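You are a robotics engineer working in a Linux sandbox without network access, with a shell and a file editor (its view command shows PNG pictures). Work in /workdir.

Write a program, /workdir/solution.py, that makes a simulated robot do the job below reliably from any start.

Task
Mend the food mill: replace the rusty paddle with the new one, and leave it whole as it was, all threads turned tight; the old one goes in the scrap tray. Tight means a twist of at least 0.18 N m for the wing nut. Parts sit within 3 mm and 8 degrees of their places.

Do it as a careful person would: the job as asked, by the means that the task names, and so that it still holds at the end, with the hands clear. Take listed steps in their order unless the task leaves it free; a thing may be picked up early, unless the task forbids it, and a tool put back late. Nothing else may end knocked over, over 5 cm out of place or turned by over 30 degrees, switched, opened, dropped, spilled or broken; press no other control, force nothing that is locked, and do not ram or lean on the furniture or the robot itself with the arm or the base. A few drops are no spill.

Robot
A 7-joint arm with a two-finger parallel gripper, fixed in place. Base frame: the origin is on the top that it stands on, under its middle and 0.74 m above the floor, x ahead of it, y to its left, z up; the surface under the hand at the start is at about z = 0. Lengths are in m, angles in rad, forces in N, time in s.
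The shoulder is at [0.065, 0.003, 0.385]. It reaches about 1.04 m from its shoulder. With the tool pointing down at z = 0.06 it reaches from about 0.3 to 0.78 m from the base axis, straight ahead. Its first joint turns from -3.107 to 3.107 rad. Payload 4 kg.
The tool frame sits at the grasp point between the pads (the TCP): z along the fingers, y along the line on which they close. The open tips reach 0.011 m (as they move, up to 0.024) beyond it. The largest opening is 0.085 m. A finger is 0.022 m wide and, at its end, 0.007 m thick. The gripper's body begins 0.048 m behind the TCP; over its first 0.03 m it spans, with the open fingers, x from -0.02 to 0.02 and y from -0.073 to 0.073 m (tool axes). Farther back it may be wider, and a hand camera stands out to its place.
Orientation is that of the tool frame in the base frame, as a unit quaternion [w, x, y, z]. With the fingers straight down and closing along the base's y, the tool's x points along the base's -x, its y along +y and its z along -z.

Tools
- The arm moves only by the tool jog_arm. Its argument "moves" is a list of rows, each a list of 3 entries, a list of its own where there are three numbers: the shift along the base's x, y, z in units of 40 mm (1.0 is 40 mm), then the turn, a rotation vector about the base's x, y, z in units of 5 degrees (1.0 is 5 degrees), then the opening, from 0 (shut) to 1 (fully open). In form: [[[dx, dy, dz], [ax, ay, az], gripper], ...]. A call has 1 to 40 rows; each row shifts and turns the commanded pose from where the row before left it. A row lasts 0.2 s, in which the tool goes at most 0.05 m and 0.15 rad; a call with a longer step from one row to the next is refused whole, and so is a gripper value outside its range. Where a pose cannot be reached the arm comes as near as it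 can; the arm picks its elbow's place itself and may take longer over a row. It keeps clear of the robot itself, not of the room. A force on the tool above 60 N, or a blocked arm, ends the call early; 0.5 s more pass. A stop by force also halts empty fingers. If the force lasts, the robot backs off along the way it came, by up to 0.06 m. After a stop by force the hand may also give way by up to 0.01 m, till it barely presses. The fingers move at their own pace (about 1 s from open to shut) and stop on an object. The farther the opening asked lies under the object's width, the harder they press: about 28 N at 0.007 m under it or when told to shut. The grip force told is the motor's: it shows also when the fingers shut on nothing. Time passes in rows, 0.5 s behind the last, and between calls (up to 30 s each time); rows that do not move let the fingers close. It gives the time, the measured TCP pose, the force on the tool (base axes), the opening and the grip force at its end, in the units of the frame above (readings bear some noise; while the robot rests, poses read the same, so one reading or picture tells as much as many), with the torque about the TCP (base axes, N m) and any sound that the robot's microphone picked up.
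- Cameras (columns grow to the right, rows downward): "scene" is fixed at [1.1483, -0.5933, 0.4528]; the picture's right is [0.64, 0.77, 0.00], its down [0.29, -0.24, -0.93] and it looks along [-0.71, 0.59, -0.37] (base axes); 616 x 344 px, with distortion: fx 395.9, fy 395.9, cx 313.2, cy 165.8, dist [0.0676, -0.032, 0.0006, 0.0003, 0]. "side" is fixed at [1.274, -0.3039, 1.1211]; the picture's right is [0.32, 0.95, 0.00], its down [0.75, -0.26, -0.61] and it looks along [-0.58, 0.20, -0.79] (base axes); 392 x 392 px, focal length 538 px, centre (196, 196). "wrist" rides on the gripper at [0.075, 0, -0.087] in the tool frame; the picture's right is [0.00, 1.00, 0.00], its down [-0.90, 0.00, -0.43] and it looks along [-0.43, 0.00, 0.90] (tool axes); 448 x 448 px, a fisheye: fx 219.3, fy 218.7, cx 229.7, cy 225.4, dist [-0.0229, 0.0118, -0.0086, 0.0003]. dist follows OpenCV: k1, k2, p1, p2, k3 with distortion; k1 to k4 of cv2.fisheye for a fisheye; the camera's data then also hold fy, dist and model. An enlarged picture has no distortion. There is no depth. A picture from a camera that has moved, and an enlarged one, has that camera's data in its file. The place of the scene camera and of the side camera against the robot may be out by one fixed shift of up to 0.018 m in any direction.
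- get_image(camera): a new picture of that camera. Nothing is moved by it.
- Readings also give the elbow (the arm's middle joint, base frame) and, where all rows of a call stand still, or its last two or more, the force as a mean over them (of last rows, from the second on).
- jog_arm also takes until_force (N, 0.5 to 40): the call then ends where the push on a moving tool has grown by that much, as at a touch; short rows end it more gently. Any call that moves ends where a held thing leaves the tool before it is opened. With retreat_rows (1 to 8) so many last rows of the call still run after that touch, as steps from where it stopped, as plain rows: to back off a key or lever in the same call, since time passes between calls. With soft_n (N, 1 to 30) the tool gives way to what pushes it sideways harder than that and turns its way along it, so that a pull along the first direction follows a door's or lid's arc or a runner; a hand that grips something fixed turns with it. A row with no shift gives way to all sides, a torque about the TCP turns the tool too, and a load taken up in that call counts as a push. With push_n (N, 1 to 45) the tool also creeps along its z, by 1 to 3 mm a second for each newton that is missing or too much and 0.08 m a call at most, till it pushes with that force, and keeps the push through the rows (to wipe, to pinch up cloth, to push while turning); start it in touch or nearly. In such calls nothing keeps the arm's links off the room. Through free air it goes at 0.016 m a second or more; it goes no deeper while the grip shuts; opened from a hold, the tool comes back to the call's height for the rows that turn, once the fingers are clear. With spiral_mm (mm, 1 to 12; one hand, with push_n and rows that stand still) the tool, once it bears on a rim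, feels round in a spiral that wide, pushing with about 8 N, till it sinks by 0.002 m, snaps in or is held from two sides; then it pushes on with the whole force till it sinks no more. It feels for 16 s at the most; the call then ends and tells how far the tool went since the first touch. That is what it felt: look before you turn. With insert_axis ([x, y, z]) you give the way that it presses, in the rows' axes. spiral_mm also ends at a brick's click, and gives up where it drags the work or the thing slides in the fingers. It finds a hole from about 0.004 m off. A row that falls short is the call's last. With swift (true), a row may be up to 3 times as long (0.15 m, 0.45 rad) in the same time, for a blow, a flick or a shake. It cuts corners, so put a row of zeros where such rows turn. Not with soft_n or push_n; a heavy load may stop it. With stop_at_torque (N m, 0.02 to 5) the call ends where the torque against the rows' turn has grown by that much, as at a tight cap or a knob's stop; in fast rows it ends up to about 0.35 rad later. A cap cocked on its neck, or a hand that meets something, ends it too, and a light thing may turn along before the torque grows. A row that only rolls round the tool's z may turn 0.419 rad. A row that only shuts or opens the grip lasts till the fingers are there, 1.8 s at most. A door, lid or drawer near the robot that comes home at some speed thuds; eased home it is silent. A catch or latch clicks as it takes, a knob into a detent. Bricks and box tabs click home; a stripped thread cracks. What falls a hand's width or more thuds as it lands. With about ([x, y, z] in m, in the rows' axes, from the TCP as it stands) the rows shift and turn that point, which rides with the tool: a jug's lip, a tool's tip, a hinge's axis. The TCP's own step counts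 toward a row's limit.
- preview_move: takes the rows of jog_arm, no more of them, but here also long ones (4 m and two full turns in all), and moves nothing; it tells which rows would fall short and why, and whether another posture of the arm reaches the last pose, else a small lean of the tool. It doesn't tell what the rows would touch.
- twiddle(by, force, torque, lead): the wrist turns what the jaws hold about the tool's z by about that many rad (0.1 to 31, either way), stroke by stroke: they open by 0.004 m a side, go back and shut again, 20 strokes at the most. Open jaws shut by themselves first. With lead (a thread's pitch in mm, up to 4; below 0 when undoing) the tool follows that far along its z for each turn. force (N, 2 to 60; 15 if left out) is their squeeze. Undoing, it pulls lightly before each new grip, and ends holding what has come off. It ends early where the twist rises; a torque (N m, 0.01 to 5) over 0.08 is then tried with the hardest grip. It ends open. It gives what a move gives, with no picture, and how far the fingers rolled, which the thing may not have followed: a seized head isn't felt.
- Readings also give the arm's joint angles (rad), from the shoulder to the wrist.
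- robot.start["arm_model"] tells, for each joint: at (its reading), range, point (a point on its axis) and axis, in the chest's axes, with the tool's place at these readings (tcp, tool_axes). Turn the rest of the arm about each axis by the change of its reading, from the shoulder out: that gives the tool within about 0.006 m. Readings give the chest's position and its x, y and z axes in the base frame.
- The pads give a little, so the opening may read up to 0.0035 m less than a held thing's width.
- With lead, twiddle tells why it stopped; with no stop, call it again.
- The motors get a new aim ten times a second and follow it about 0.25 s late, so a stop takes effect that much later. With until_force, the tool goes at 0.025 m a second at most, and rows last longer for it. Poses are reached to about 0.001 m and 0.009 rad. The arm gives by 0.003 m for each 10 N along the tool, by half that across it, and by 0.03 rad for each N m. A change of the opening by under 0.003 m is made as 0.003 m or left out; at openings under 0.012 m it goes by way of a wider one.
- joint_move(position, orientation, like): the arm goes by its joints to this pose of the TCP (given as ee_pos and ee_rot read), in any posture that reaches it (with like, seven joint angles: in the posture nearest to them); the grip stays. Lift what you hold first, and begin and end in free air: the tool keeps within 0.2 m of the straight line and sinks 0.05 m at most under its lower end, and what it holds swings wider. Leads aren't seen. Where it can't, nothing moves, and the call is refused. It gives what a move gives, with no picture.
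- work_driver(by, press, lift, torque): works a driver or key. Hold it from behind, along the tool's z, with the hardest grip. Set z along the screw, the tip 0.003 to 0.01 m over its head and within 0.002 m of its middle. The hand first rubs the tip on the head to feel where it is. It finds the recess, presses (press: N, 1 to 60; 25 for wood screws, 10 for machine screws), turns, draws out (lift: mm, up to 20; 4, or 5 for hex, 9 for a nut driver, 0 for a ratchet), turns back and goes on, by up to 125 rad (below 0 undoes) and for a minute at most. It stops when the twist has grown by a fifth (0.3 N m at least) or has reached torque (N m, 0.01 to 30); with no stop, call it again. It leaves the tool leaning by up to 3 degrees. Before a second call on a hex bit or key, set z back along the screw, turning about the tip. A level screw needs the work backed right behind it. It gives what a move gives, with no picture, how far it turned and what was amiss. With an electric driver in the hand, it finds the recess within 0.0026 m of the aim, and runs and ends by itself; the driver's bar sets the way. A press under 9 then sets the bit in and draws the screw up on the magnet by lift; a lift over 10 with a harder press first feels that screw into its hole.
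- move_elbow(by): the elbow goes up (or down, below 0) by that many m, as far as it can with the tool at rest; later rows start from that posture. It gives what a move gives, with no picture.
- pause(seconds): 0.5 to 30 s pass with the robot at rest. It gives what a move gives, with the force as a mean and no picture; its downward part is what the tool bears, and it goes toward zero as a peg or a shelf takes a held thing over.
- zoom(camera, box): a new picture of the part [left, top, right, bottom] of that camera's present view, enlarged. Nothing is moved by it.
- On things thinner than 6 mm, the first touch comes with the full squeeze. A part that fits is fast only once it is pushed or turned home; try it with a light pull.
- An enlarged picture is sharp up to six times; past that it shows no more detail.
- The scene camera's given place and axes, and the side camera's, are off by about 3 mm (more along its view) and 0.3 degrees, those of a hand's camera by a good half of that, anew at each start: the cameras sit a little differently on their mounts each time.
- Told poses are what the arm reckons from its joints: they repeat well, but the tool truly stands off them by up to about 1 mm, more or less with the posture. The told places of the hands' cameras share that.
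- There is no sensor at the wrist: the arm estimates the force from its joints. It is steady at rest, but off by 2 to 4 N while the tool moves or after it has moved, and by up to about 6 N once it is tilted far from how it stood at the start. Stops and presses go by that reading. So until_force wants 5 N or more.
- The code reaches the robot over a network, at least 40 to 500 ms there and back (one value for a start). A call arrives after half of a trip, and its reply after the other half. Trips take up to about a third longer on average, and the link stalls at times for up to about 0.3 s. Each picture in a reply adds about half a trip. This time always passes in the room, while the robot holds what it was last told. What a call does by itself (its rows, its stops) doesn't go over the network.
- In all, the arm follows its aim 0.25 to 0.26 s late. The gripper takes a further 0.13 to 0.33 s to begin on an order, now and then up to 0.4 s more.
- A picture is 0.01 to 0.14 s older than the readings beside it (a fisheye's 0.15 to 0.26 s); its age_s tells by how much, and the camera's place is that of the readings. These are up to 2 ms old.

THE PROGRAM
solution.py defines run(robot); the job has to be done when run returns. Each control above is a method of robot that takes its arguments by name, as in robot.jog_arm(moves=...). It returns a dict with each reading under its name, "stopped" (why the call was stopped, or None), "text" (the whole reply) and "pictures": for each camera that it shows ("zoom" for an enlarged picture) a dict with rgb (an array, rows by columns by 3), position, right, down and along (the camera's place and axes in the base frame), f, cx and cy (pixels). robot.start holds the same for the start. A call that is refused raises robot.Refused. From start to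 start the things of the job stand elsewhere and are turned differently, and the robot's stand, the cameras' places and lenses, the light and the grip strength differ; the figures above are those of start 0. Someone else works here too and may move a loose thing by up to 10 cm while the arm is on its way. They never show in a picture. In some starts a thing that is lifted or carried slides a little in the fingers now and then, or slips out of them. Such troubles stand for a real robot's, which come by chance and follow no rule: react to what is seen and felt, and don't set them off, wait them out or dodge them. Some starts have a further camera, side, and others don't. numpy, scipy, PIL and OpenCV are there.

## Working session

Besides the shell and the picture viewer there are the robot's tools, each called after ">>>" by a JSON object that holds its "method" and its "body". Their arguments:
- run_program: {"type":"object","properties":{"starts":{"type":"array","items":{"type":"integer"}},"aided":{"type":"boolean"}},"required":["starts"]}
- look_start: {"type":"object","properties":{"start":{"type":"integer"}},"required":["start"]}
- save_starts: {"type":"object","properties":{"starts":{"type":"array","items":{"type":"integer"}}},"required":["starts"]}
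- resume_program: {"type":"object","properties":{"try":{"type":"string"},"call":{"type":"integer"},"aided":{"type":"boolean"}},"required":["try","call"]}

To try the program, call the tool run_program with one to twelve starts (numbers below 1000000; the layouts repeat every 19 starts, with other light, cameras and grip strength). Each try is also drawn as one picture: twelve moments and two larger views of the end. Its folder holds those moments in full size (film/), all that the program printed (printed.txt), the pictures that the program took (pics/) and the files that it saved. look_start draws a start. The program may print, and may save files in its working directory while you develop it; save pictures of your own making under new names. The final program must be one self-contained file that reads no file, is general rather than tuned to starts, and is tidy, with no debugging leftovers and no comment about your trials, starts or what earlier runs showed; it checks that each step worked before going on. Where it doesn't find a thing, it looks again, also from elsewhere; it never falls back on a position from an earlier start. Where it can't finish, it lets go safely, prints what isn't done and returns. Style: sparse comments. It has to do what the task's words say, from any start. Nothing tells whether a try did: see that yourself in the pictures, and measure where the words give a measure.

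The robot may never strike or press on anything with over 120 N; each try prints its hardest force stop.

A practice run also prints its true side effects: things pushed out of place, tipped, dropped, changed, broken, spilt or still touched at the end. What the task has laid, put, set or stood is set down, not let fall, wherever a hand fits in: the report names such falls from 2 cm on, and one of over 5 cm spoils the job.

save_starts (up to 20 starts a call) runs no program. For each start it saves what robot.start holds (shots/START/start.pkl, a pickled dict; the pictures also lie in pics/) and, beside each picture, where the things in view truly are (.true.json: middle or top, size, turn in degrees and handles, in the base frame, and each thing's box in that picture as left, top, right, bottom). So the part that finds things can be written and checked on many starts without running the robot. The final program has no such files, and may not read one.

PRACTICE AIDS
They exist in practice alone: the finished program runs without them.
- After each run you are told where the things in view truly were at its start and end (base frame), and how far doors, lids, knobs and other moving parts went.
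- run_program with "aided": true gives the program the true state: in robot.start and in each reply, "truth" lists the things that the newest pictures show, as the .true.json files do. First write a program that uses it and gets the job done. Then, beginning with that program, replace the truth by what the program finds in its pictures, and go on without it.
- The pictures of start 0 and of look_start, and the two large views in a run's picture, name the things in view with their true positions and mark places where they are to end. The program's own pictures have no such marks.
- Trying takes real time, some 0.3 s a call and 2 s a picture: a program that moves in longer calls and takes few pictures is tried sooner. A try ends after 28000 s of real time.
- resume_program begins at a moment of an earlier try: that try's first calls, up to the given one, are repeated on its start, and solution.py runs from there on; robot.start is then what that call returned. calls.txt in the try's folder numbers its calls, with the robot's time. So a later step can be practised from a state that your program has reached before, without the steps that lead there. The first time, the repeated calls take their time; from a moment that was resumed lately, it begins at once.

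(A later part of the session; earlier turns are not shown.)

```bash
cd /workdir && cat src/3_arm.py && sed -n 1,330p src/4_job.py
```

```text
# Motion

OPEN = 0.085
WRIST = 0.31
REACH = (0.265, 0.714)
TALL = 0.29
HIGH = 0.42


class Arm:
    def __init__(self, robot):
        self.robot = robot
        start = robot.start
        self.shoulder = (np.array(start['chest position'])
                         + np.array(start['arm_model']['point'][0]) * [1, 1, 0])
        self.opening = min(OPEN, start['finger_gap'])
        self.read(start)
        self.aim = self.pose
        self.lens = start['pictures']['wrist']
        self.mount = self.pose.inv() @ camera_pose(self.lens)
        self.mounts = [self.mount]
        self.error = np.zeros(6)

    def read(self, reply):
        w, x, y, z = reply['ee_rot']
        self.pose = Pose(reply['ee_pos'], Rotation.from_quat([x, y, z, w]).as_matrix())
        self.force, self.twist = np.array(reply['wrist_force']), reply['torque'][2]
        self.gap, self.elbow = reply['finger_gap'], np.array(reply['elbow'])
        self.joints, self.stopped = reply['joint angles'], reply['stopped']
        self.rested = False

    def bearing(self, p):
        return np.arctan2(p[1] - self.shoulder[1], p[0] - self.shoulder[0])

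    def roll(self, pose):
        """About the last joint's angle: zero with the camera facing away from the base."""
        return wrap(pose.yaw - self.bearing(pose.p))

    def wrist(self, pose):
        """Where the wrist is, from the shoulder."""
        return pose.p - WRIST * pose.R[:, 2] - self.shoulder

    def stretch(self, pose):
        return np.linalg.norm(self.wrist(pose))

    def reaches(self, pose):
        return REACH[0] < self.stretch(pose) < REACH[1]

    def leaned(self, pose, about=None):
        """The pose, leaned as little as brings it within reach."""
        axis = heading(self.bearing(pose.p) - np.pi / 2)
        for lean in sorted(steps(40, 1), key=abs):
            if self.reaches(pose.turned(lean * DEG * axis, about)):
                return pose.turned(lean * DEG * axis, about)
        return pose

    def run(self, rows, **options):
        """Rows are (pose, opening). True unless the motion was stopped."""
        for i in range(0, len(rows), 40):
            moves = []
            for pose, opening in rows[i:i + 40]:
                moves.append([((pose.p - self.aim.p) / 0.04).tolist(),
                              (rotvec(pose.R @ self.aim.R.T) / (5 * DEG)).tolist(),
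                              float(opening / OPEN)])
                self.aim, self.opening = pose, opening
            self.read(self.robot.jog_arm(moves=moves, **options))
            if self.stopped or 'push_n' in options:
                self.aim = self.pose
            if self.stopped:
                if 'left the tool' in self.stopped:
                    raise Lost('it slipped out of the fingers')
                return False
        return True

    def path(self, a, b, step=0.04, spin=0.14):
        """Poses from a to b, on an arc about the base, never through the wrist's stop."""
        def unpack(pose):
            tilt = rotvec(hand(NIL, pose.yaw).R.T @ pose.R)
            return np.r_[self.bearing(pose.p), flat(pose.p - self.shoulder), pose.p[2],
                         self.roll(pose), tilt]

        u, v = unpack(a), unpack(b)
        if abs(wrap(v[3] - u[3])) < 10 * DEG:
            v[3] = u[3] + wrap(v[3] - u[3])
        d = v - u
        length = np.linalg.norm([d[0] * max(u[1], v[1]), d[1], d[2]])
        angle = abs(d[0] + d[3]) + np.linalg.norm(d[4:])
        n = max(1, int(np.ceil(max(length / step, angle / spin))))
        poses = []
        for k in range(1, n + 1):
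            w = u + d * k / n
            p = self.shoulder * [1, 1, 0] + w[1] * heading(w[0]) + w[2] * Z
            poses.append(hand(p, w[0] + w[3]) @ Pose(NIL, turn(w[4:])))
        return poses

    def move(self, *goals, opening=None, step=0.04, rest=False):
        opening = self.opening if opening is None else opening
        poses = [self.aim]
        for goal in goals:
            poses += poses[-1:] * (len(poses) > 1) + self.path(poses[-1], goal, step)
        poses = poses[1:] + poses[-1:] * 2 * rest
        for _ in range(4):
            if self.run([(pose, opening) for pose in poses]):
                break
            if "robot's body" not in self.stopped:
                raise Failed('the hand met something: ' + self.stopped)
            k = np.argmin([np.linalg.norm(pose @ (0.1 * X) - self.pose @ (0.1 * X)) for pose in poses])
            poses = self.path(self.aim, poses[k], 0.01, 0.05) + poses[k:]
        self.rested = rest
        if not near(self.pose, goals[-1], 8 * MM, 5 * DEG):
            self.aim = self.pose
            raise Short('the hand fell short of its goal')

    def reach_for(self, *goals, **options):
        """Comes as near as it can."""
        with suppress(Short):
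            self.move(*goals, rest=True, **options)

    def settle(self, goal, within=0.5 * MM):
        """Goes to a pose and corrects what the joints' friction leaves over."""
        self.move(goal, step=0.02, rest=True)
        for _ in range(5):
            shift, spin = goal.p - self.pose.p, rotvec(goal.R @ self.pose.R.T)
            if flat(shift) < within and abs(shift[2]) < 1.4 * within and abs(spin[2]) < within / 0.08:
                break
            self.run([(self.aim.turned(0.7 * spin) + 0.7 * shift, self.opening)])
        self.aim = Pose((self.aim.p + goal.p) / 2, self.aim.R)

    def grip(self, opening):
        self.run([(self.aim, opening)] * 2)

    def feel(self, shift, force=6.0, step=2 * MM):
        """Goes on till something bears; True if it did."""
        n = max(1, int(np.ceil(np.linalg.norm(shift) / step)))
        rows = [(self.aim + shift * k / n, self.opening) for k in range(1, n + 1)]
        return not self.run(rows, until_force=force)

    def spin_rows(self, start, angle, opening, step=0.39, about=None):
        n = max(1, int(np.ceil(abs(angle) / step)))
        return [(start.turned(angle * k / n * Z, about), opening) for k in range(1, n + 1)]

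    def raise_elbow(self):
        """Turning the wrist lets the elbow drift aside and down; this brings it back."""
        side = heading(self.bearing(self.pose.p) + np.pi / 2)
        if abs((self.elbow - self.shoulder) @ side) > 0.16:
            with suppress(self.robot.Refused):
                self.read(self.robot.move_elbow(by=0.3))
                self.aim = self.pose

    def overlook(self, bearing, radius=0.5):
        return hand(self.shoulder * [1, 1, 0] + radius * heading(bearing) + HIGH * Z, bearing)

    @property
    def flipped(self):
        shoulder = self.joints[1] < -0.4 * np.cos(self.joints[0] - self.bearing(self.pose.p))
        return self.pose.tilt > 140 * DEG and (shoulder or abs(self.joints[4]) > 1.7)

    def unfold(self):
        """Goes back to the usual posture, high over the table, if the shoulder or the wrist has flipped."""
        for swing, radius in ((0, 0.46), (0.3, 0.52), (-0.3, 0.52), (0, 0.6)):
            if not self.flipped:
                return
            self.reach_for(self.leaned(self.aim + (HIGH - self.aim.p[2]) * Z))
            bearing = np.clip(self.bearing(self.pose.p), -1.2, 1.2) + swing
            goal = self.overlook(bearing, radius)
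            x, y, z, w = Rotation.from_matrix(goal.R).as_quat()
            with suppress(self.robot.Refused):
                self.read(self.robot.joint_move(position=goal.p.tolist(), orientation=[w, x, y, z],
                                                like=[bearing, 0.5, 0, 1.3, 0, 1.3, 0]))
                self.aim = self.pose

    def wake(self):
        """Opens the hand high over the table, with the wrist in the middle of its range."""
        if self.aim.p[2] < TALL + 0.01:
            self.reach_for(self.aim + (TALL + 0.02 - self.aim.p[2]) * Z)
        self.unfold()
        self.run(self.spin_rows(self.aim, -self.joints[6], OPEN))
        self.raise_elbow()

    def picture(self, points, margin):
        size = self.lens['rgb'].shape[1]
        if points is not None:
            around = np.asarray(points)[:, None] + margin * np.array([X, -X, Y, -Y])
            uv = project(self.lens, self.pose @ self.mount, around.reshape(-1, 3))
            half = max(np.ptp(uv, axis=0).max() / 2, size / 12)
            if half < 0.27 * size:
                middle = ((uv.min(0) + uv.max(0)) / 2).clip(half + 20, size - half - 20)
                box = np.rint(np.r_[middle - half, middle + half]).astype(int).tolist()
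                return self.robot.zoom(camera='wrist', box=box)['pictures']['zoom']
        return self.robot.get_image(camera='wrist')['pictures']['wrist']

    def look(self, points=None, margin=0.0):
        """A wrist picture taken at rest, enlarged to just hold the points if there are any."""
        if not self.rested:
            self.run([(self.aim, self.opening)])
        pic = self.picture(points, margin)
        self.mounts.append(self.pose.inv() @ camera_pose(pic))
        self.mount = Pose(np.median([m.p for m in self.mounts], 0),
                          turn(np.median([rotvec(m.R) for m in self.mounts], 0)))
        view = View(pic, self.mount, self.error, self.gap)
        self.pose, self.rested = view.tool, True
        return view

    def viewpoint(self, p, yaw, height):
        """The hand's pose with the camera at a height straight over a point."""
        pose = hand(NIL, yaw)
        eye = p + height * Z
        return self.leaned(pose + (eye - pose @ self.mount.p), eye)


# The table and the things on it

CELL = 4 * MM
CLEAR = 0.029
STEEL, WOOD, RED, RUST = np.array([(0, 0, 0), (0.2, 0.03, -0.23), (0.55, -0.24, -0.31), (0.35, -0.07, -0.28)])


class Table:
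    """A map of where the top is bare and where something tall may stand."""

    def __init__(self, middle, views):
        self.middle = middle
        self.size = len(steps(0.68, CELL))
        self.cells = (middle + lattice(0.68, CELL)).reshape(self.size, self.size, 3)
        around = self.cells[abs(flat(self.cells - middle) - 0.19) < 0.06][::23]
        c = np.concatenate([view.chroma(around[view.sees(around)]) for view in views])
        alike = np.linalg.norm(c[:, None] - c, axis=2) < 0.06
        self.colour = c[alike[alike.sum(1).argmax()]].mean(0)
        self.free = self.tall = None

    def bare(self, view, P):
        c = view.chroma(P)
        share = c @ self.colour / (self.colour @ self.colour)
        off = np.linalg.norm(c - share[..., None] * self.colour, axis=-1)
        return view.sees(P) & (share > 0.45) & (off < 0.6 * np.linalg.norm(self.colour))

    def covered(self, views, height=0.0):
        return ~np.any([self.bare(view, self.cells + height * Z) for view in views], 0)

    def under(self, posts, margin=0.0):
        return np.any([flat(self.cells - post[:3]) < post[3] + margin for post in posts], 0)

    def blobs(self, mask):
        """The connected patches of a mask, each as a mask."""
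        n, labels = cv2.connectedComponents(mask.astype(np.uint8))
        return [labels == k for k in range(1, n)]

    def distances(self, mask):
        return cv2.distanceTransform((~mask).astype(np.uint8), cv2.DIST_L2, 5) * CELL

    def chart(self, views, posts):
        """What covers the top widely and is none of the posts counts as tall."""
        covered = self.covered(views) | (flat(self.cells - self.middle) > 0.63)
        disc = cv2.getStructuringElement(cv2.MORPH_ELLIPSE, (9, 9))
        rest = cv2.morphologyEx((covered & ~self.under(posts)).astype(np.uint8), cv2.MORPH_OPEN, disc)
        tall = np.any([b for b in self.blobs(rest) if b.sum() * CELL ** 2 > 0.016], 0)
        self.free, self.tall = self.distances(covered), self.distances(tall)

    def at(self, distances, P):
        i = (np.rint((np.asarray(P) - self.middle) / CELL).astype(int) + self.size // 2)
        i = i.clip(0, self.size - 1)
        return distances[i[..., 0], i[..., 1]]

    def leeway(self, P):
        """How far the straight ways from the middle to points keep from anything tall."""
        return self.at(self.tall, np.linspace(self.middle, P, 24)).min(0)


class Thing:
    """Posts are upright cylinders that hold the thing: x, the top's z and the radius, in mm."""

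    def __init__(self, name, model, period, posts):
        self.name, self.period = name, period * DEG
        self.model = self.body = model
        self.own_posts = np.array([[x, 0, z, r] for x, z, r in posts]) * MM
        self.pose, self.tints = None, []

    @property
    def askew(self):
        return self.pose.tilt > 8 * DEG

    def posts(self, pose=None):
        return np.c_[(pose or self.pose) @ self.own_posts[:, :3], self.own_posts[:, 3]]

    def hull(self):
        posts = self.posts()
        rims = np.concatenate([posts[:, :3] + posts[:, 3:] * heading(a) for a in np.arange(12) * 30 * DEG])
        return np.r_[rims, rims * [1, 1, 0]]


class Part(Thing):
    """Grasps are (cost, TCP, yaw) on the standing part; a fallen one is held by a waist, across its spine."""

    def __init__(self, name, model, period, posts, body, tints, width, grasps, waists, spine=Z):
        super().__init__(name, model, period, posts)
        self.body, self.tints, self.waists, self.spine = body, tints, np.array(waists) * MM, spine
        self.width, self.opening = width * MM, width * MM + CLEAR
        self.grasps = [(cost + 2 * abs(lean), hand(MM * np.array(p), yaw * DEG, lean), self.width)
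                       for cost, p, yaw in grasps for lean in steps(30, 3) * DEG]

    def posts(self, pose=None):
        pose = pose or self.pose
        if pose.tilt < 8 * DEG:
            return super().posts(pose)
        return np.insert(pose @ self.body.pts[::3], 3, 5 * MM, axis=1)

    def pinches(self):
        """Ways to get hold of the part however it lies, as (cost, grasp, how wide it is there)."""
        spine, found = self.pose.R @ self.spine, []
        for p, lean, off in product(self.pose @ self.waists, steps(45, 5) * DEG, np.arange(0, 360, 15) * DEG):
            depth = min(9 * MM, (p[2] - 11 * MM * abs(np.sin(lean))) / np.cos(lean))
            along = spine if flat(spine) > 0.3 else self.pose.R[:, 0]
            grasp = self.pose.inv() @ hand(p, np.arctan2(along[1], along[0]) + off, lean)
            x, y, z = (grasp.inv() @ self.body.pts).T
            between = y[(abs(x) < 12 * MM) & (z < depth)]
            if depth > (5 * MM if lean else 2 * MM) and len(between) and np.ptp(between) < 0.042:
                girth, middle = np.ptp(between), (between.min() + between.max()) / 2
                cost = abs(lean) + 3 * abs(np.sin(off)) * max(flat(spine), 0.3) + 20 * flat(grasp.p - self.waists[0])
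                found.append((cost, grasp @ Pose([0, middle, depth - fingertip(girth)]), girth))
        return found


def paddle(name, tints):
    grasps = [(cost, (0, 0, z), yaw) for cost, z in ((0, 72), (0.2, 81)) for yaw in range(0, 360, 15)]
    return Part(name, PADDLE, 360, [(0, 22, 51), (0, 84, 9)], PADDLE_BODY, tints, 16, grasps, [(0, 0, 55)])


def wing_nut(name, tints):
    grasps = [(0, (0, 0, 25.5), yaw) for yaw in (0, 180)]
    return Part(name, NUT, 180, [(0, 20, 18)], NUT_BODY, tints, 17, grasps, [(0, 0, 15)])


def crank():
    grasps = [(0, (24, 0, 26), 180), (0.5, (24, 0, 26), 0)]
    posts = [(0, 11, 15), (28, 11, 15), (57, 48, 13)]
    return Part('crank', CRANK, 360, posts, CRANK_BODY, [WOOD], 24, grasps, [(57, 0, 33), (0, 0, 5.5)])


def bridge():
    places = sorted(range(-72, 73, 18), key=abs)
    grasps = [(abs(x) / 25, (x, 0, 25.5), yaw) for x in places for yaw in (0, 180)]
    posts = [(x, 10, 17) for x in range(-98, 99, 28)]
    return Part('bridge', BRIDGE, 180, posts, BRIDGE_BODY, [RED], 28, grasps, [(x, 0, 5) for x in places], X)


def hand_balls(pose, opening):
    """Middles and radii of spheres that hold the fingertips, the gripper, the camera and the wrist."""
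    half = opening / MM / 2
    balls = [(0, side * y, z, r) for y, z, r in ((half + 4, 10, 12), (half + 18, -20, 16), (52, -66, 22))
             for side in (-1, 1)]
    balls = np.array(balls + [(0, 0, -105, 42), (75, 0, -95, 28), (0, 0, -190, 50), (0, 0, -310, 70)]) * MM
    return pose @ balls[:, :3], balls[:, 3]


def aside(P, posts):
    """How far points are beside each post."""
    return flat(np.asarray(P)[..., None, :3] - posts[:, :3]) - posts[:, 3]


def hand_skin(pose, opening):
    """Points just outside the fingers and the palm."""
    half, tip = opening / MM / 2, fingertip(opening) / MM
    side = [(half + 1, tip), (half + 10, tip), (half + 14, 0), (half + 34, -25)] + [(y, -46) for y in range(6, 80, 14)]
    return pose @ (MM * np.array([(x, sense * y, z) for y, z in side for sense in (-1, 1) for x in (-14, 0, 14)]))


def tops(P, posts):
    """How high the posts stand at points."""
    return np.where(aside(P, posts) < 0, posts[:, 2], 0).max(-1)


ATTITUDES = [hand(NIL, 0, lean * DEG) @ Pose(NIL, turn(side * DEG * X))
             for lean in range(-30, 67, 6) for side in steps(36, 6) if np.hypot(lean, 1.5 * side) < 67]


def righting(hold):
    """The attitude of the hand that best stands a held part up, as (cost, pose)."""
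    return min((((a @ hold).tilt + 0.3 * (np.pi - a.tilt), a) for a in ATTITUDES), key=lambda c: c[0])


# The job

PIN, RIM_TOP, BRIDGE_TOP, SHOULDER, THREAD_TOP, TRAY_FLOOR = 0.044, 0.098, 0.108, 0.112, 0.114, 0.004
STUD = 0.098
PITCH = MM
TIGHT = 0.55
HOVER = 0.06
SEEN = 0.44


class Job:
    def __init__(self, robot):
        self.arm = Arm(robot)
        self.rng = np.random.default_rng(0)
        self.mill = Thing('mill', MILL, 180, [(0, 100, 88), (98, 128, 17), (-98, 128, 17), (0, 30, 135)])
        self.tray = Thing('scrap tray', TRAY, 90, [(0, 22, 112)])
        self.shaft = Thing('shaft', SHAFT, 90, [(0, 84, 9)])
        self.crank, self.bridge = crank(), bridge()
        steel = [STEEL]
        self.nuts = [wing_nut('first wing nut', steel), wing_nut('second wing nut', steel)]
        self.old, self.new = paddle('rusty paddle', [RUST]), paddle('new paddle', steel)
        self.things = [self.mill, self.tray, self.crank, self.bridge, self.old, self.new] + self.nuts
        self.table = None
        self.held = self.hold = None
        self.studs, self.home = [], {}

    # Getting about

    def posts(self, *but):
        return np.concatenate([t.posts() for t in self.things if t.pose and t not in but])

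    def relief(self, P):
        """How high the hollow bowl with its ears and the tray stand at points."""
        mill, tray = (abs(t.pose.inv() @ P)[..., :2] / MM for t in (self.mill, self.tray))
        r = np.where((mill < [113, 14]).all(-1), flat(mill).clip(None, 86), flat(mill))
        return np.maximum(np.interp(r, [53, 80, 87, 88], [PIN, RIM_TOP, RIM_TOP, 0]),
                          np.interp(tray.max(-1), [70, 73, 79, 80], [TRAY_FLOOR, 0.022, 0.022, 0]))

    def ground(self, part):
        """A function that tells how high everything but the part stands at points."""
        table = self.table
        posts = np.r_[self.posts(part, self.mill, self.tray), [(x, y, THREAD_TOP, 8 * MM) for x, y, _ in self.studs]]
        heights = np.maximum(self.relief(table.cells), tops(table.cells, posts))
        return lambda P: table.at(heights, P)

    def seated(self, part):
        """Whether a part stands on its stud, or in the middle of the mill."""
        axes = self.studs if part in self.nuts else [self.mill.pose.p]
        return not part.askew and part.pose.p[2] > 0.03 and flat(part.pose.p - axes).min() < 5 * MM

    def by_mill(self, p):
        return flat(p - self.mill.pose.p) < 0.16

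    def awkward(self, part):
        """Whether a part has to be put somewhere else before it can be taken properly."""
        return part.askew or (self.by_mill(part.pose.p) and not self.seated(part))

    def trapped(self, part):
        """Whether a part has fallen in beside a paddle in the bowl."""
        middle = part.pose @ part.body.middle - self.mill.pose.p
        fallen = flat(middle) < 0.08 and PIN < middle[2] < RIM_TOP and not self.seated(part)
        return fallen and any(paddle.pose and self.seated(paddle) for paddle in (self.old, self.new))

    def sunk(self, P, ground):
        """How deep points are in what stands there; the bowl leaves room under its rim."""
        underside = np.interp(flat(P - self.mill.pose.p) / MM, [50, 55, 88, 118, 120], [-1, 0.036, 0.086, 0.086, -1])
        return np.minimum(ground(P) - P[:, 2], P[:, 2] - underside)

    def handy(self, P):
        """Which points are on the open table, neither too near the base nor too far for the hand."""
        return (self.table.leeway(P) > 0.012) & (abs(flat(P - self.arm.shoulder) - 0.61) < 0.31)

    def room(self, P, posts):
        """How much bare table there is round points."""
        return np.minimum(aside(P, posts).min(-1), self.table.at(self.table.free, P))

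    def crowding(self, pose, opening, posts):
        """How much the hand at a pose lacks of 2 cm of room."""
        P, r = hand_balls(pose, opening)
        gaps = np.hypot(aside(P, posts).clip(0), (P[:, None, 2] - posts[:, 2]).clip(0)).min(1)
        tall = np.hypot(self.table.at(self.table.tall, P), (P[:, 2] - TALL).clip(0))
        return (0.02 + r - gaps).clip(0).sum() + (0.02 + r - tall).clip(0).sum()

    def load(self, pose, opening):
        """Spheres that hold the hand and what it carries."""
        P, r = hand_balls(pose, opening)
        if self.held:
            P = np.r_[P, pose @ self.hold @ self.held.body.pts]
        return P, np.pad(r, (0, len(P) - len(r)))

    def detour(self, a, b):
        """A pose between two, by way of which the held part keeps over bare table as far as may be."""
        arm, table, posts = self.arm, self.table, self.posts(self.held)
        way = arm.path(a, b)
        middle = way[(len(way) - 1) // 2]
        vias = middle.p + lattice(0.24, 0.03)
        vias = np.r_[[middle.p], vias[abs(flat(vias - arm.shoulder) - 0.48) < 0.16]]
        cost = 0
        for end in (a.p, b.p):
            leg = end + np.linspace(0, 1, 14)[:, None, None] * (vias - end)
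            risk = (1 - self.room(leg, posts) / (self.held.body.radius + 0.04)).clip(0, 2)
            risk += 20 * (0.13 - table.at(table.tall, leg)).clip(0)
            cost += flat(vias - end) * (1 + 5 * risk.mean(0))
        via = vias[cost.argmin()]
        return Pose(via, middle.R).turned((arm.bearing(via) - arm.bearing(middle.p)) * Z)

    def route(self, goal):
        """Up, across and down, high enough for what stands on the way."""
        arm, table = self.arm, self.table
        stops = [arm.aim, goal]
        if self.held and flat(goal.p - arm.aim.p) > 0.1:
            stops.insert(1, self.detour(arm.aim, goal))
        way = [self.load(pose, OPEN) for a, b in zip(stops, stops[1:]) for pose in arm.path(a, b)]
        floor = self.posts(self.held)[:, 2].max()
        if min((table.at(table.tall, P) - r)[P[:, 2] - r < TALL].min(initial=1) for P, r in way) < 0.01:
            floor = TALL
        raised = []
        for pose in stops:
            P, r = self.load(pose, arm.opening)
            raised.append(arm.leaned(pose + max(floor + 0.012 - (P[:, 2] - r).min(), 0) * Z))
        if flat(goal.p - arm.aim.p) < 0.01 and near(Pose(NIL, goal.R), Pose(NIL, arm.aim.R), 1, 12 * DEG):
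            return [goal]
        return raised + [goal]

    def travel(self, goal, opening=None):
        arm = self.arm
        tipping = self.held and self.awkward(self.held)
        for again in (False, True):
            if not tipping:
                arm.unfold()
            with suppress(Short):
                arm.move(*self.route(goal), opening=opening, rest=True)
                arm.raise_elbow()
                if again or tipping or not arm.flipped:
                    return
        raise Short('the hand fell short of its goal')

    def rise(self, by, step=0.02):
        self.arm.move(self.arm.aim + by * Z, step=step, rest=True)

    # Looking

    def overview(self, swing=0.0):
        """Wide pictures from high up, on both sides of the mill and over it."""
        arm, views = self.arm, []
        bearings = arm.bearing(self.mill.pose.p) + np.clip(swing + np.array([-0.45, 0, 0.45]), -0.55, 0.55)
        arm.reach_for(arm.leaned(arm.aim + (HIGH - arm.aim.p[2]) * Z))
        for bearing in bearings[::1 if arm.bearing(arm.aim.p) < bearings[1] else -1]:
            arm.reach_for(arm.overlook(bearing, 0.5 + 0.3 * swing))
            views.append(arm.look())
        return views

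    def peer(self, p, height, yaw=None):
        """Puts the camera over a point, higher if the hand has no room there."""
        arm = self.arm
        yaw = arm.bearing(p) if yaw is None else arm.bearing(p) + wrap(yaw - arm.bearing(p), np.pi)
        for more in np.arange(0, 0.22, 0.02):
            goal = arm.viewpoint(p, yaw, height + more)
```

```bash
cd /workdir && sed -n 331,700p src/4_job.py
```

```text
            if self.crowding(goal, OPEN, self.posts()) < 0.01:
                break
        with suppress(Short):
            self.travel(goal, OPEN if self.held is None else None)

    def find_mill(self):
        arm = self.arm
        ahead = arm.bearing(arm.pose.p)
        for swing in (0, -0.3, 0.3, -0.7, 0.7):
            arm.reach_for(arm.overlook(ahead + swing))
            if any(self.measure_mill(guess) for _, guess in mill_guesses(arm.look())):
                return
        raise Failed('the mill is nowhere to be seen')

    def measure_mill(self, mill):
        """Views from all round give the mill's pose and how the camera sits on the hand."""
        arm, views, poses = self.arm, [], []
        shifts = (lattice(0.016, 2 * MM) + steps(6 * MM, 3 * MM)[:, None, None] * Z).reshape(-1, 3)
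        for roll, height in ((0, 0.32), (-120, 0.22), (0, 0.21), (120, 0.22)):
            arm.reach_for(arm.leaned(hand(mill.p + height * Z, arm.bearing(mill.p) + roll * DEG)))
            view = arm.look(mill @ MILL.pts, 0.01)
            score, pose = view.match(MILL, [mill.turned(a * DEG * Z) for a in steps(6, 2)], shifts,
                                     2 * MM, (5, 5, 5, 0.2, 0.2, 3))
            if score < SEEN:
                arm.reach_for(arm.leaned(arm.aim + (HIGH - height) * Z))
                return False
            mill = upright(pose.p * [1, 1, 0], pose.yaw)
            views.append(view)
            poses.append(pose)
        arm.error, self.mill.pose = calibrate(views, poses)
        return True

    def match(self, view, thing, pose, spread, swing=np.pi, sunk=0.0):
        """Fits a standing thing that is up to spread aside, swing turned and sunk higher or lower."""
        step = np.clip(max(spread / 10, thing.model.radius / 60), MM, 4 * MM)
        angles = steps(min(swing, thing.period / 2), step / thing.model.radius)
        shifts = (lattice(spread, step) + steps(sunk, step)[:, None, None] * Z).reshape(-1, 3)
        side, tilt = max(spread / MM, 0.3), 4 if pose.p[2] > 0.03 else 0.3
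        return view.match(thing.model, [pose.turned(a * Z) for a in angles], shifts, step,
                          (side, side, max(sunk / MM, 0.3), tilt, tilt, 10))

    def sight(self, thing, spread=5 * MM, swing=np.pi, sunk=0.0):
        """Looks from where the hand is and takes the thing's pose if it shows."""
        view = self.arm.look(thing.pose @ thing.model.pts, spread + sunk + 4 * MM)
        score, pose = self.match(view, thing, thing.pose, spread, swing, sunk)
        if score < SEEN:
            return False
        thing.pose, P = pose, pose @ thing.body.inner
        thing.tints.extend(view.chroma(P[view.sees(P)]))
        return True

    def study(self, thing, height, yaw):
        """Measures a thing of the mill from straight above."""
        for side in (0, 90, 45, 135):
            self.peer(thing.pose.p, height, yaw + side * DEG)
            if self.sight(thing, 3 * MM):
                return
        raise Failed(f'the {thing.name} is not where it should be')

    def find_tray(self, views):
        cells = self.table.cells + 0.01 * Z
        yellow = np.any([v.sees(cells) & (yellowness(v.chroma(cells)) > 0.35) for v in views], 0)
        for blob in sorted(self.table.blobs(yellow), key=lambda b: -b.sum())[:2]:
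            guess = Pose(self.table.cells[blob].mean(0))
            score, pose = max((self.match(v, self.tray, guess, 0.04) for v in views if v.sees(guess.p)),
                              key=lambda f: f[0], default=(0, None))
            if score > SEEN and blob.sum() * CELL ** 2 > 0.006:
                self.tray.pose = pose
                return True
        return False

    def examine(self, part, p):
        """Views from three sides of a point tell whether the part lies there; gives (score, pose)."""
        arm, views = self.arm, []
        height, out = RIM_TOP if self.by_mill(p) else 0.02, p - self.mill.pose.p
        middle = p + np.interp(flat(out), [0.07, 0.1, 0.22], [0, 0.85, 0]) * out
        for side in (-120, 0, 120):
            self.peer(middle + 0.055 * heading(arm.bearing(p) + side * DEG), 0.25 + height / 2)
            views.append(arm.look([p, p + height * Z], part.body.radius + 0.045))
        twins = [nut.pose.p for nut in self.nuts if nut is not part and nut.pose]
        for score, pose in discover(views, part.body, np.median(part.tints, 0), p, 0.05,
                                    [self.relief, self.ground(part)], self.rng):
            P = pose @ part.body.pts
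            hidden = (self.sunk(P, self.relief) > 6 * MM) | ~self.handy(P)
            if hidden.mean() < 0.5 and all(np.linalg.norm(pose.p - twin) > 0.01 for twin in twins):
                return score, pose
        return 0, None

    def adopt(self, part, pose):
        if part is self.bridge and pose.tilt > np.pi / 2:
            pose = pose @ Pose(2 * part.body.middle, turn(np.pi * X))
        part.pose = pose
        if not part.askew and pose.p[2] < 2 * MM:
            part.pose = upright(pose.p * [1, 1, 0], pose.yaw)
            self.sight(part)

    def strays(self, part, views, p):
        """Where something of about the part's size lies unexplained, the likeliest and nearest to p first."""
        table, hulls = self.table, [thing.hull() for thing in self.things if thing.pose]
        cells = table.cells + 8 * MM * Z
        shown = [v.sees(cells) & ~np.any([v.behind(cells, hull) for hull in hulls], 0) for v in views]
        odd = table.covered(views, 8 * MM) & np.any(shown, 0) & self.handy(cells)
        size = np.ptp(part.body.pts, axis=0)[:2].prod() / CELL ** 2
        blobs = [(blob.sum() / size, table.cells[blob].mean(0)) for blob in table.blobs(odd)]
        blobs.sort(key=lambda b: 0.05 * abs(np.log(b[0] / 0.6)) + flat(b[1] - p))
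        return [spot for share, spot in blobs if 0.12 < share < 5][:6]

    def nooks(self, p):
        """Places in and about other things where a part is easily overlooked, the nearest to p first."""
        rings = (self.mill, 0.04, 4), (self.mill, 0.1, 6), (self.tray, 0.04, 4), (self.new, 0.035, 3)
        spots = [thing.pose @ (r * heading(a)) * [1, 1, 0]
                 for thing, r, n in rings if thing.pose for a in np.arange(0.5, n) * 2 * np.pi / n]
        return sorted(spots, key=lambda spot: flat(spot - p))

    def hunt(self, part, p, views=None):
        """Looks closely at whatever lies about unexplained, round p and in the nooks."""
        p, tried, best, part.pose = p * [1, 1, 0], [], (0, None), None
        first = [p] if views is None and self.by_mill(p) else []
        for swing in (None, 0, 0.25, -0.25):
            if swing is not None:
                views = self.overview(swing)
                self.find_tray(views)
            elif views is None:
                self.peer(p, 0.3)
                views = [self.arm.look()]
            tried *= bool(swing)
            for spot in first + self.strays(part, views, p) + [p] + self.nooks(p) * (swing is not None):
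                if all(flat(spot - other) > 0.02 for other in tried):
                    best = max(best, self.examine(part, spot), key=lambda f: f[0])
                    tried.append(spot)
                if best[0] > 0.92 * SEEN:
                    return self.adopt(part, best[1])
            if best[0] > 0.8 * SEEN and swing is not None:
                return self.adopt(part, best[1])
        raise Failed(f'the {part.name} is nowhere to be seen')

    def confirm(self, part):
        """Sees whether a part is where it should be, and finds it if not."""
        if self.sight(part):
            return True
        self.peer(part.pose.p, 0.24)
        if not self.sight(part, 0.015, np.pi, 0.01 * self.seated(part)):
            self.hunt(part, part.pose.p)
        return False

    def survey(self):
        self.arm.wake()
        self.find_mill()
        mill = self.mill.pose
        for swing in (0, 0.25, -0.25):
            views = self.overview(swing)
            self.table = Table(mill.p, views)
            if self.find_tray(views):
                break
        else:
            raise Failed('the scrap tray is nowhere to be seen')
        self.table.chart(views, self.posts())
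        self.crank.pose, self.bridge.pose = mill + SHOULDER * Z, mill + RIM_TOP * Z
        for nut, side in zip(self.nuts, (1, -1)):
            nut.pose = mill @ Pose([side * STUD, 0, BRIDGE_TOP])
            self.study(nut, 0.19, mill.yaw)
        self.study(self.crank, 0.21, mill.yaw)
        self.studs = [nut.pose.p * [1, 1, 0] for nut in self.nuts]
        along = self.studs[0] - self.studs[1]
        self.mill.pose = upright(np.mean(self.studs, 0), np.arctan2(along[1], along[0]))
        self.bridge.pose = self.mill.pose + RIM_TOP * Z
        self.old.pose = upright(self.mill.pose.p + PIN * Z, self.crank.pose.yaw)
        self.home = {self.bridge: self.bridge.pose, self.crank: level(self.crank.pose)}
        self.hunt(self.new, mill.p, views)

    def gauge(self):
        """Measures how the held part sits in the fingers. One view tells depth poorly, so a slide
        straight down is taken as long as it explains the picture about as well as any other."""
        arm, part = self.arm, self.held
        for slide, pitch in ((4 * MM, 0), (12 * MM, 16), (24 * MM, 32)):
            view = arm.look(arm.pose @ self.hold @ part.model.pts, slide + 2 * MM)
            pose, step = arm.pose @ self.hold, max(MM, slide / 10)
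            x, y, z = arm.pose.R.T
            rolls = steps(30, 3) * DEG if part.body is PADDLE_BODY else [0]
            if part in self.nuts:
                rolls = steps(21, 3) * DEG - wrap(pose.yaw - arm.pose.yaw, np.pi)
            poses = [pose.turned(b * pose.R[:, 2]) for b in rolls]
            sunk = view.match(part.model, poses, steps(slide, step)[:, None] * Z, step,
                              (0.15, 0.7, 3, 0.7, 1, 4), arm.pose.R)
            poses = [p.turned(a * DEG * y, arm.pose.p + 0.015 * z) for a in steps(pitch, 4) for p in poses]
            free = view.match(part.model, poses, lattice(slide, step, x, z), step,
                              (3, 0.7, 3, 0.7, 4, 4), arm.pose.R)
            score, pose = sunk if sunk[0] > free[0] - 0.08 else free
            if score > 1.15 * SEEN:
                self.hold = arm.pose.inv() @ pose
                return
        if abs(arm.gap - part.width) > 4 * MM:
            raise Lost(f'the {part.name} is not in the fingers')

    # Choosing places and grasps

    def spots(self, every, middle):
        """Bare points of the table in a band round the arm."""
        spots = self.table.cells[::every, ::every].reshape(-1, 3)
        spots = spots[abs(flat(spots - self.arm.shoulder) - middle) < 0.175]
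        return spots[(self.table.at(self.table.free, spots) > 0.03) & self.handy(spots)]

    def berths(self, part):
        """Free spots of the table near the mill, the best for each heading of the part."""
        table, mill, spots = self.table, self.mill.pose.p, self.spots(3, 0.5)
        penalty = flat(spots - mill) + 3 * (0.13 - table.leeway(spots)).clip(0)
        penalty += 10 * (abs(flat(spots - self.arm.shoulder) - 0.49) - 0.13).clip(0)
        posts = self.posts(part)
        posts[:, 3] += 0.02 * (posts[:, 3] > 0.13)
        found = []
        for yaw in np.arange(0, 360, 30) * DEG:
            own = part.posts(upright(NIL, yaw))
            room = (self.room(spots[:, None] + own[:, :3], posts) - own[:, 3]).min(1)
            worth = 8 * room.clip(None, 0.065) - penalty
            if room[worth.argmax()] > 0.02:
                found.append((worth.max(), upright(spots[worth.argmax()], yaw)))
        if not found:
            raise Failed(f'there is no room on the table for the {part.name}')
        best = max(worth for worth, _ in found)
        return [(3 * (best - worth), pose) for worth, pose in found]

    def stands(self, part):
        """Poses on the table, as near upright as the hand can hold a fallen part, its top leaning outward."""
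        arm, posts, found = self.arm, self.posts(part), []
        raised = righting(self.hold)[1] @ self.hold
        for spot in self.spots(9, 0.53):
            for yaw in np.arange(0, 360, 30) * DEG:
                pose = raised.turned(yaw * Z)
                pose += spot - pose @ part.body.middle * [1, 1, 0] - (pose @ part.body.pts)[:, 2].min() * Z
                room = min(self.room(pose @ part.body.pts[::5], posts).min(), 0.07)
                if room > 0.03:
                    inward = np.sin(pose.tilt) - pose.R[:, 2] @ heading(arm.bearing(spot))
                    found.append((flat(spot - arm.pose.p) - 20 * room + inward, pose))
        if not found:
            raise Failed(f'there is no room on the table for the {part.name}')
        return found

    def tray_spots(self, part):
        inside = lattice(0.02, 2 * MM)
        spots = self.tray.pose @ inside
        room = np.minimum(0.075 - abs(inside).max(1), aside(spots, self.mill.posts()[:3]).min(-1))
        spot = spots[(room.clip(None, 0.066) - 0.05 * flat(inside)).argmax()] * [1, 1, 0] + TRAY_FLOOR * Z
        return [(0, upright(spot, yaw * DEG)) for yaw in range(0, 360, 15)]

    def strain(self, pose, opening, posts):
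        """The cost of a pose of the hand; infinite where the arm can't take it."""
        arm = self.arm
        roll = abs(arm.roll(pose))
        if roll > 165 * DEG or not arm.reaches(pose):
            return np.inf
        P, r = hand_balls(pose, opening)
        cost = 0.1 * roll ** 2 + 40 * self.crowding(pose, opening, posts)
        cost += 1000 * (4 * MM + r - P[:, 2])[2:].max(initial=0)
        if pose.tilt < 179 * DEG:
            cost += 20 * max(arm.stretch(pose) - 0.69, 0) + 30 * max(0.36 - flat(arm.wrist(pose)), 0)
        return cost + 2 * roll * max(pose.R[2, 0] - 0.5, 0)

    def plan(self, part, goals, spurned):
        """The (grasp, opening) that best suits both the part where it is and one of the goals."""
        posts, own, starts = self.posts(part), part.posts(), []
        loose, awkward, ground = not self.seated(part), self.awkward(part), self.ground(part)
        stance, grasps = (part.pose, part.pinches()) if awkward else (level(part.pose), part.grasps)
        clearances = [(0, 0.018 if awkward else CLEAR)] + [(0.8, 0.01)] * loose
        for (cost, grasp, girth), (more, clearance) in product(grasps, clearances):
            pose, opening = stance @ grasp, girth + clearance
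            more += 1.5 * sum(near(pose, other, 0.01, 25 * DEG) and abs(opening - gap) < 4 * MM
                              for other, gap in spurned)
            more += 300 * loose * (self.sunk(hand_skin(pose, opening), ground) - 3 * MM).max(initial=0)
            beside = own[(flat(own[:, :3] - pose @ (0.015 * Z)) > 0.035) & part.askew]
            starts.append((cost + more + self.strain(pose, opening, np.r_[posts, beside]), grasp, opening))
        best, choice = np.inf, None
        for cost, grasp, opening in sorted(starts, key=lambda s: s[0]):
            if cost >= best:
                break
            if awkward:
                cost += 3 * righting(grasp.inv())[0]
            else:
                cost += min(more + self.strain(goal @ grasp, part.opening, posts) for more, goal in goals)
            if cost < best:
                best, choice = cost, (grasp, opening)
        return choice

    def choose(self, goals):
        """The goal that best suits the way the part is held, as (cost, pose)."""
        arm, posts, costs = self.arm, self.posts(self.held), []
        for cost, goal in goals:
            pose = goal @ self.hold.inv()
            beyond = 100 + arm.stretch(pose) + (abs(arm.roll(pose)) > 165 * DEG)
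            costs.append((cost + min(self.strain(pose, arm.gap + CLEAR, posts), beyond), goal))
        return min(costs, key=lambda c: c[0])

    # Taking and placing

    def take(self, part, goals):
        arm, spurned = self.arm, []
        if not part.pose:
            self.hunt(part, self.mill.pose.p)
        for _ in range(9):
            if len(spurned) > 2 and self.trapped(part):
                part.pose = None
                break
            choice = self.plan(part, goals(part), spurned) or self.plan(part, self.berths(part), spurned)
            if choice is None:
                raise Failed(f'the {part.name} is out of reach')
            (grasp, opening), awkward = choice, self.awkward(part)
            if not (awkward or self.approach(part, grasp, opening)):
                continue
            spurned.append((part.pose @ grasp, opening))
            if self.pinch(part, grasp, opening) if awkward else self.clasp(part, grasp):
                self.held, self.hold = part, arm.pose.inv() @ part.pose
                return
            if not self.seated(part):
                self.hunt(part, part.pose @ part.body.middle)
        raise Failed(f'the fingers find no hold on the {part.name}')

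    def approach(self, part, grasp, opening):
        """Goes over a standing part; True if it is still as it was."""
        expected = part.pose
        self.travel(self.arm.leaned(level(part.pose) @ grasp + HOVER * Z), opening)
        if not self.confirm(part):
            return False
        half = part.pose.turned(np.pi * Z)
        if part.period < 4 and near(half, expected, 8 * MM, 10 * DEG):
            part.pose = half
        return near(part.pose, expected, 8 * MM, 10 * DEG)

    def clasp(self, part, grasp):
        """Goes down on a standing part, has a last look and shuts the fingers; True if they hold it."""
        arm, expected, target, opening = self.arm, part.pose, level(part.pose) @ grasp, self.arm.opening
        arm.settle(target + 0.024 * Z, MM)
        if not arm.feel(-0.024 * Z, 9, 4 * MM):
            arm.settle(target, 0.7 * MM)
            if self.sight(part, 2 * MM, 0.0) and near(part.pose, expected, 3 * MM, 6 * DEG):
                arm.grip(0.0)
                if abs(arm.gap - part.width) < 4 * MM:
                    return True
                arm.grip(opening)
        self.rise(HOVER)
        return False

    def pinch(self, part, grasp, opening):
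        """Feels its way along the fingers to an awkward part and shuts them; True if they hold it."""
        arm, target = self.arm, part.pose @ grasp
        start = arm.leaned(target + -0.09 * target.R[:, 2])
        with suppress(Short):
            self.travel(start, opening)
            arm.settle(Pose(start.p, target.R), MM)
            arm.feel(target.p - start.p, 9, 4 * MM)
        if near(arm.pose, target, 5 * MM, 5 * DEG):
            arm.grip(0.0)
            if 3 * MM < arm.gap < opening - 3 * MM:
                return True
            arm.grip(opening)
        arm.reach_for(start)
        return False

    def lift(self):
        """Off its seat, and out from under the mill's rim if it stands there."""
        arm, part = self.arm, self.held
        awkward, low = self.awkward(part), (part.pose @ part.body.pts)[:, 2].min() < 0.02
        lack = (part.posts()[:, 3] + 8 * MM - aside(part.posts(), self.mill.posts()[:3]).min(1)).max()
        if low and lack > 0:
            away = (part.pose @ part.body.middle - self.mill.pose.p) * [1, 1, 0]
            self.rise(0.012, 5 * MM)
            arm.feel(1.3 * lack * away / flat(away), 15, 4 * MM)
        arm.reach_for(arm.aim + 0.036 * (-arm.aim.R[:, 2] if awkward else Z), step=5 * MM)
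        if not awkward:
            self.gauge()

    def touch_down(self, goal):
```

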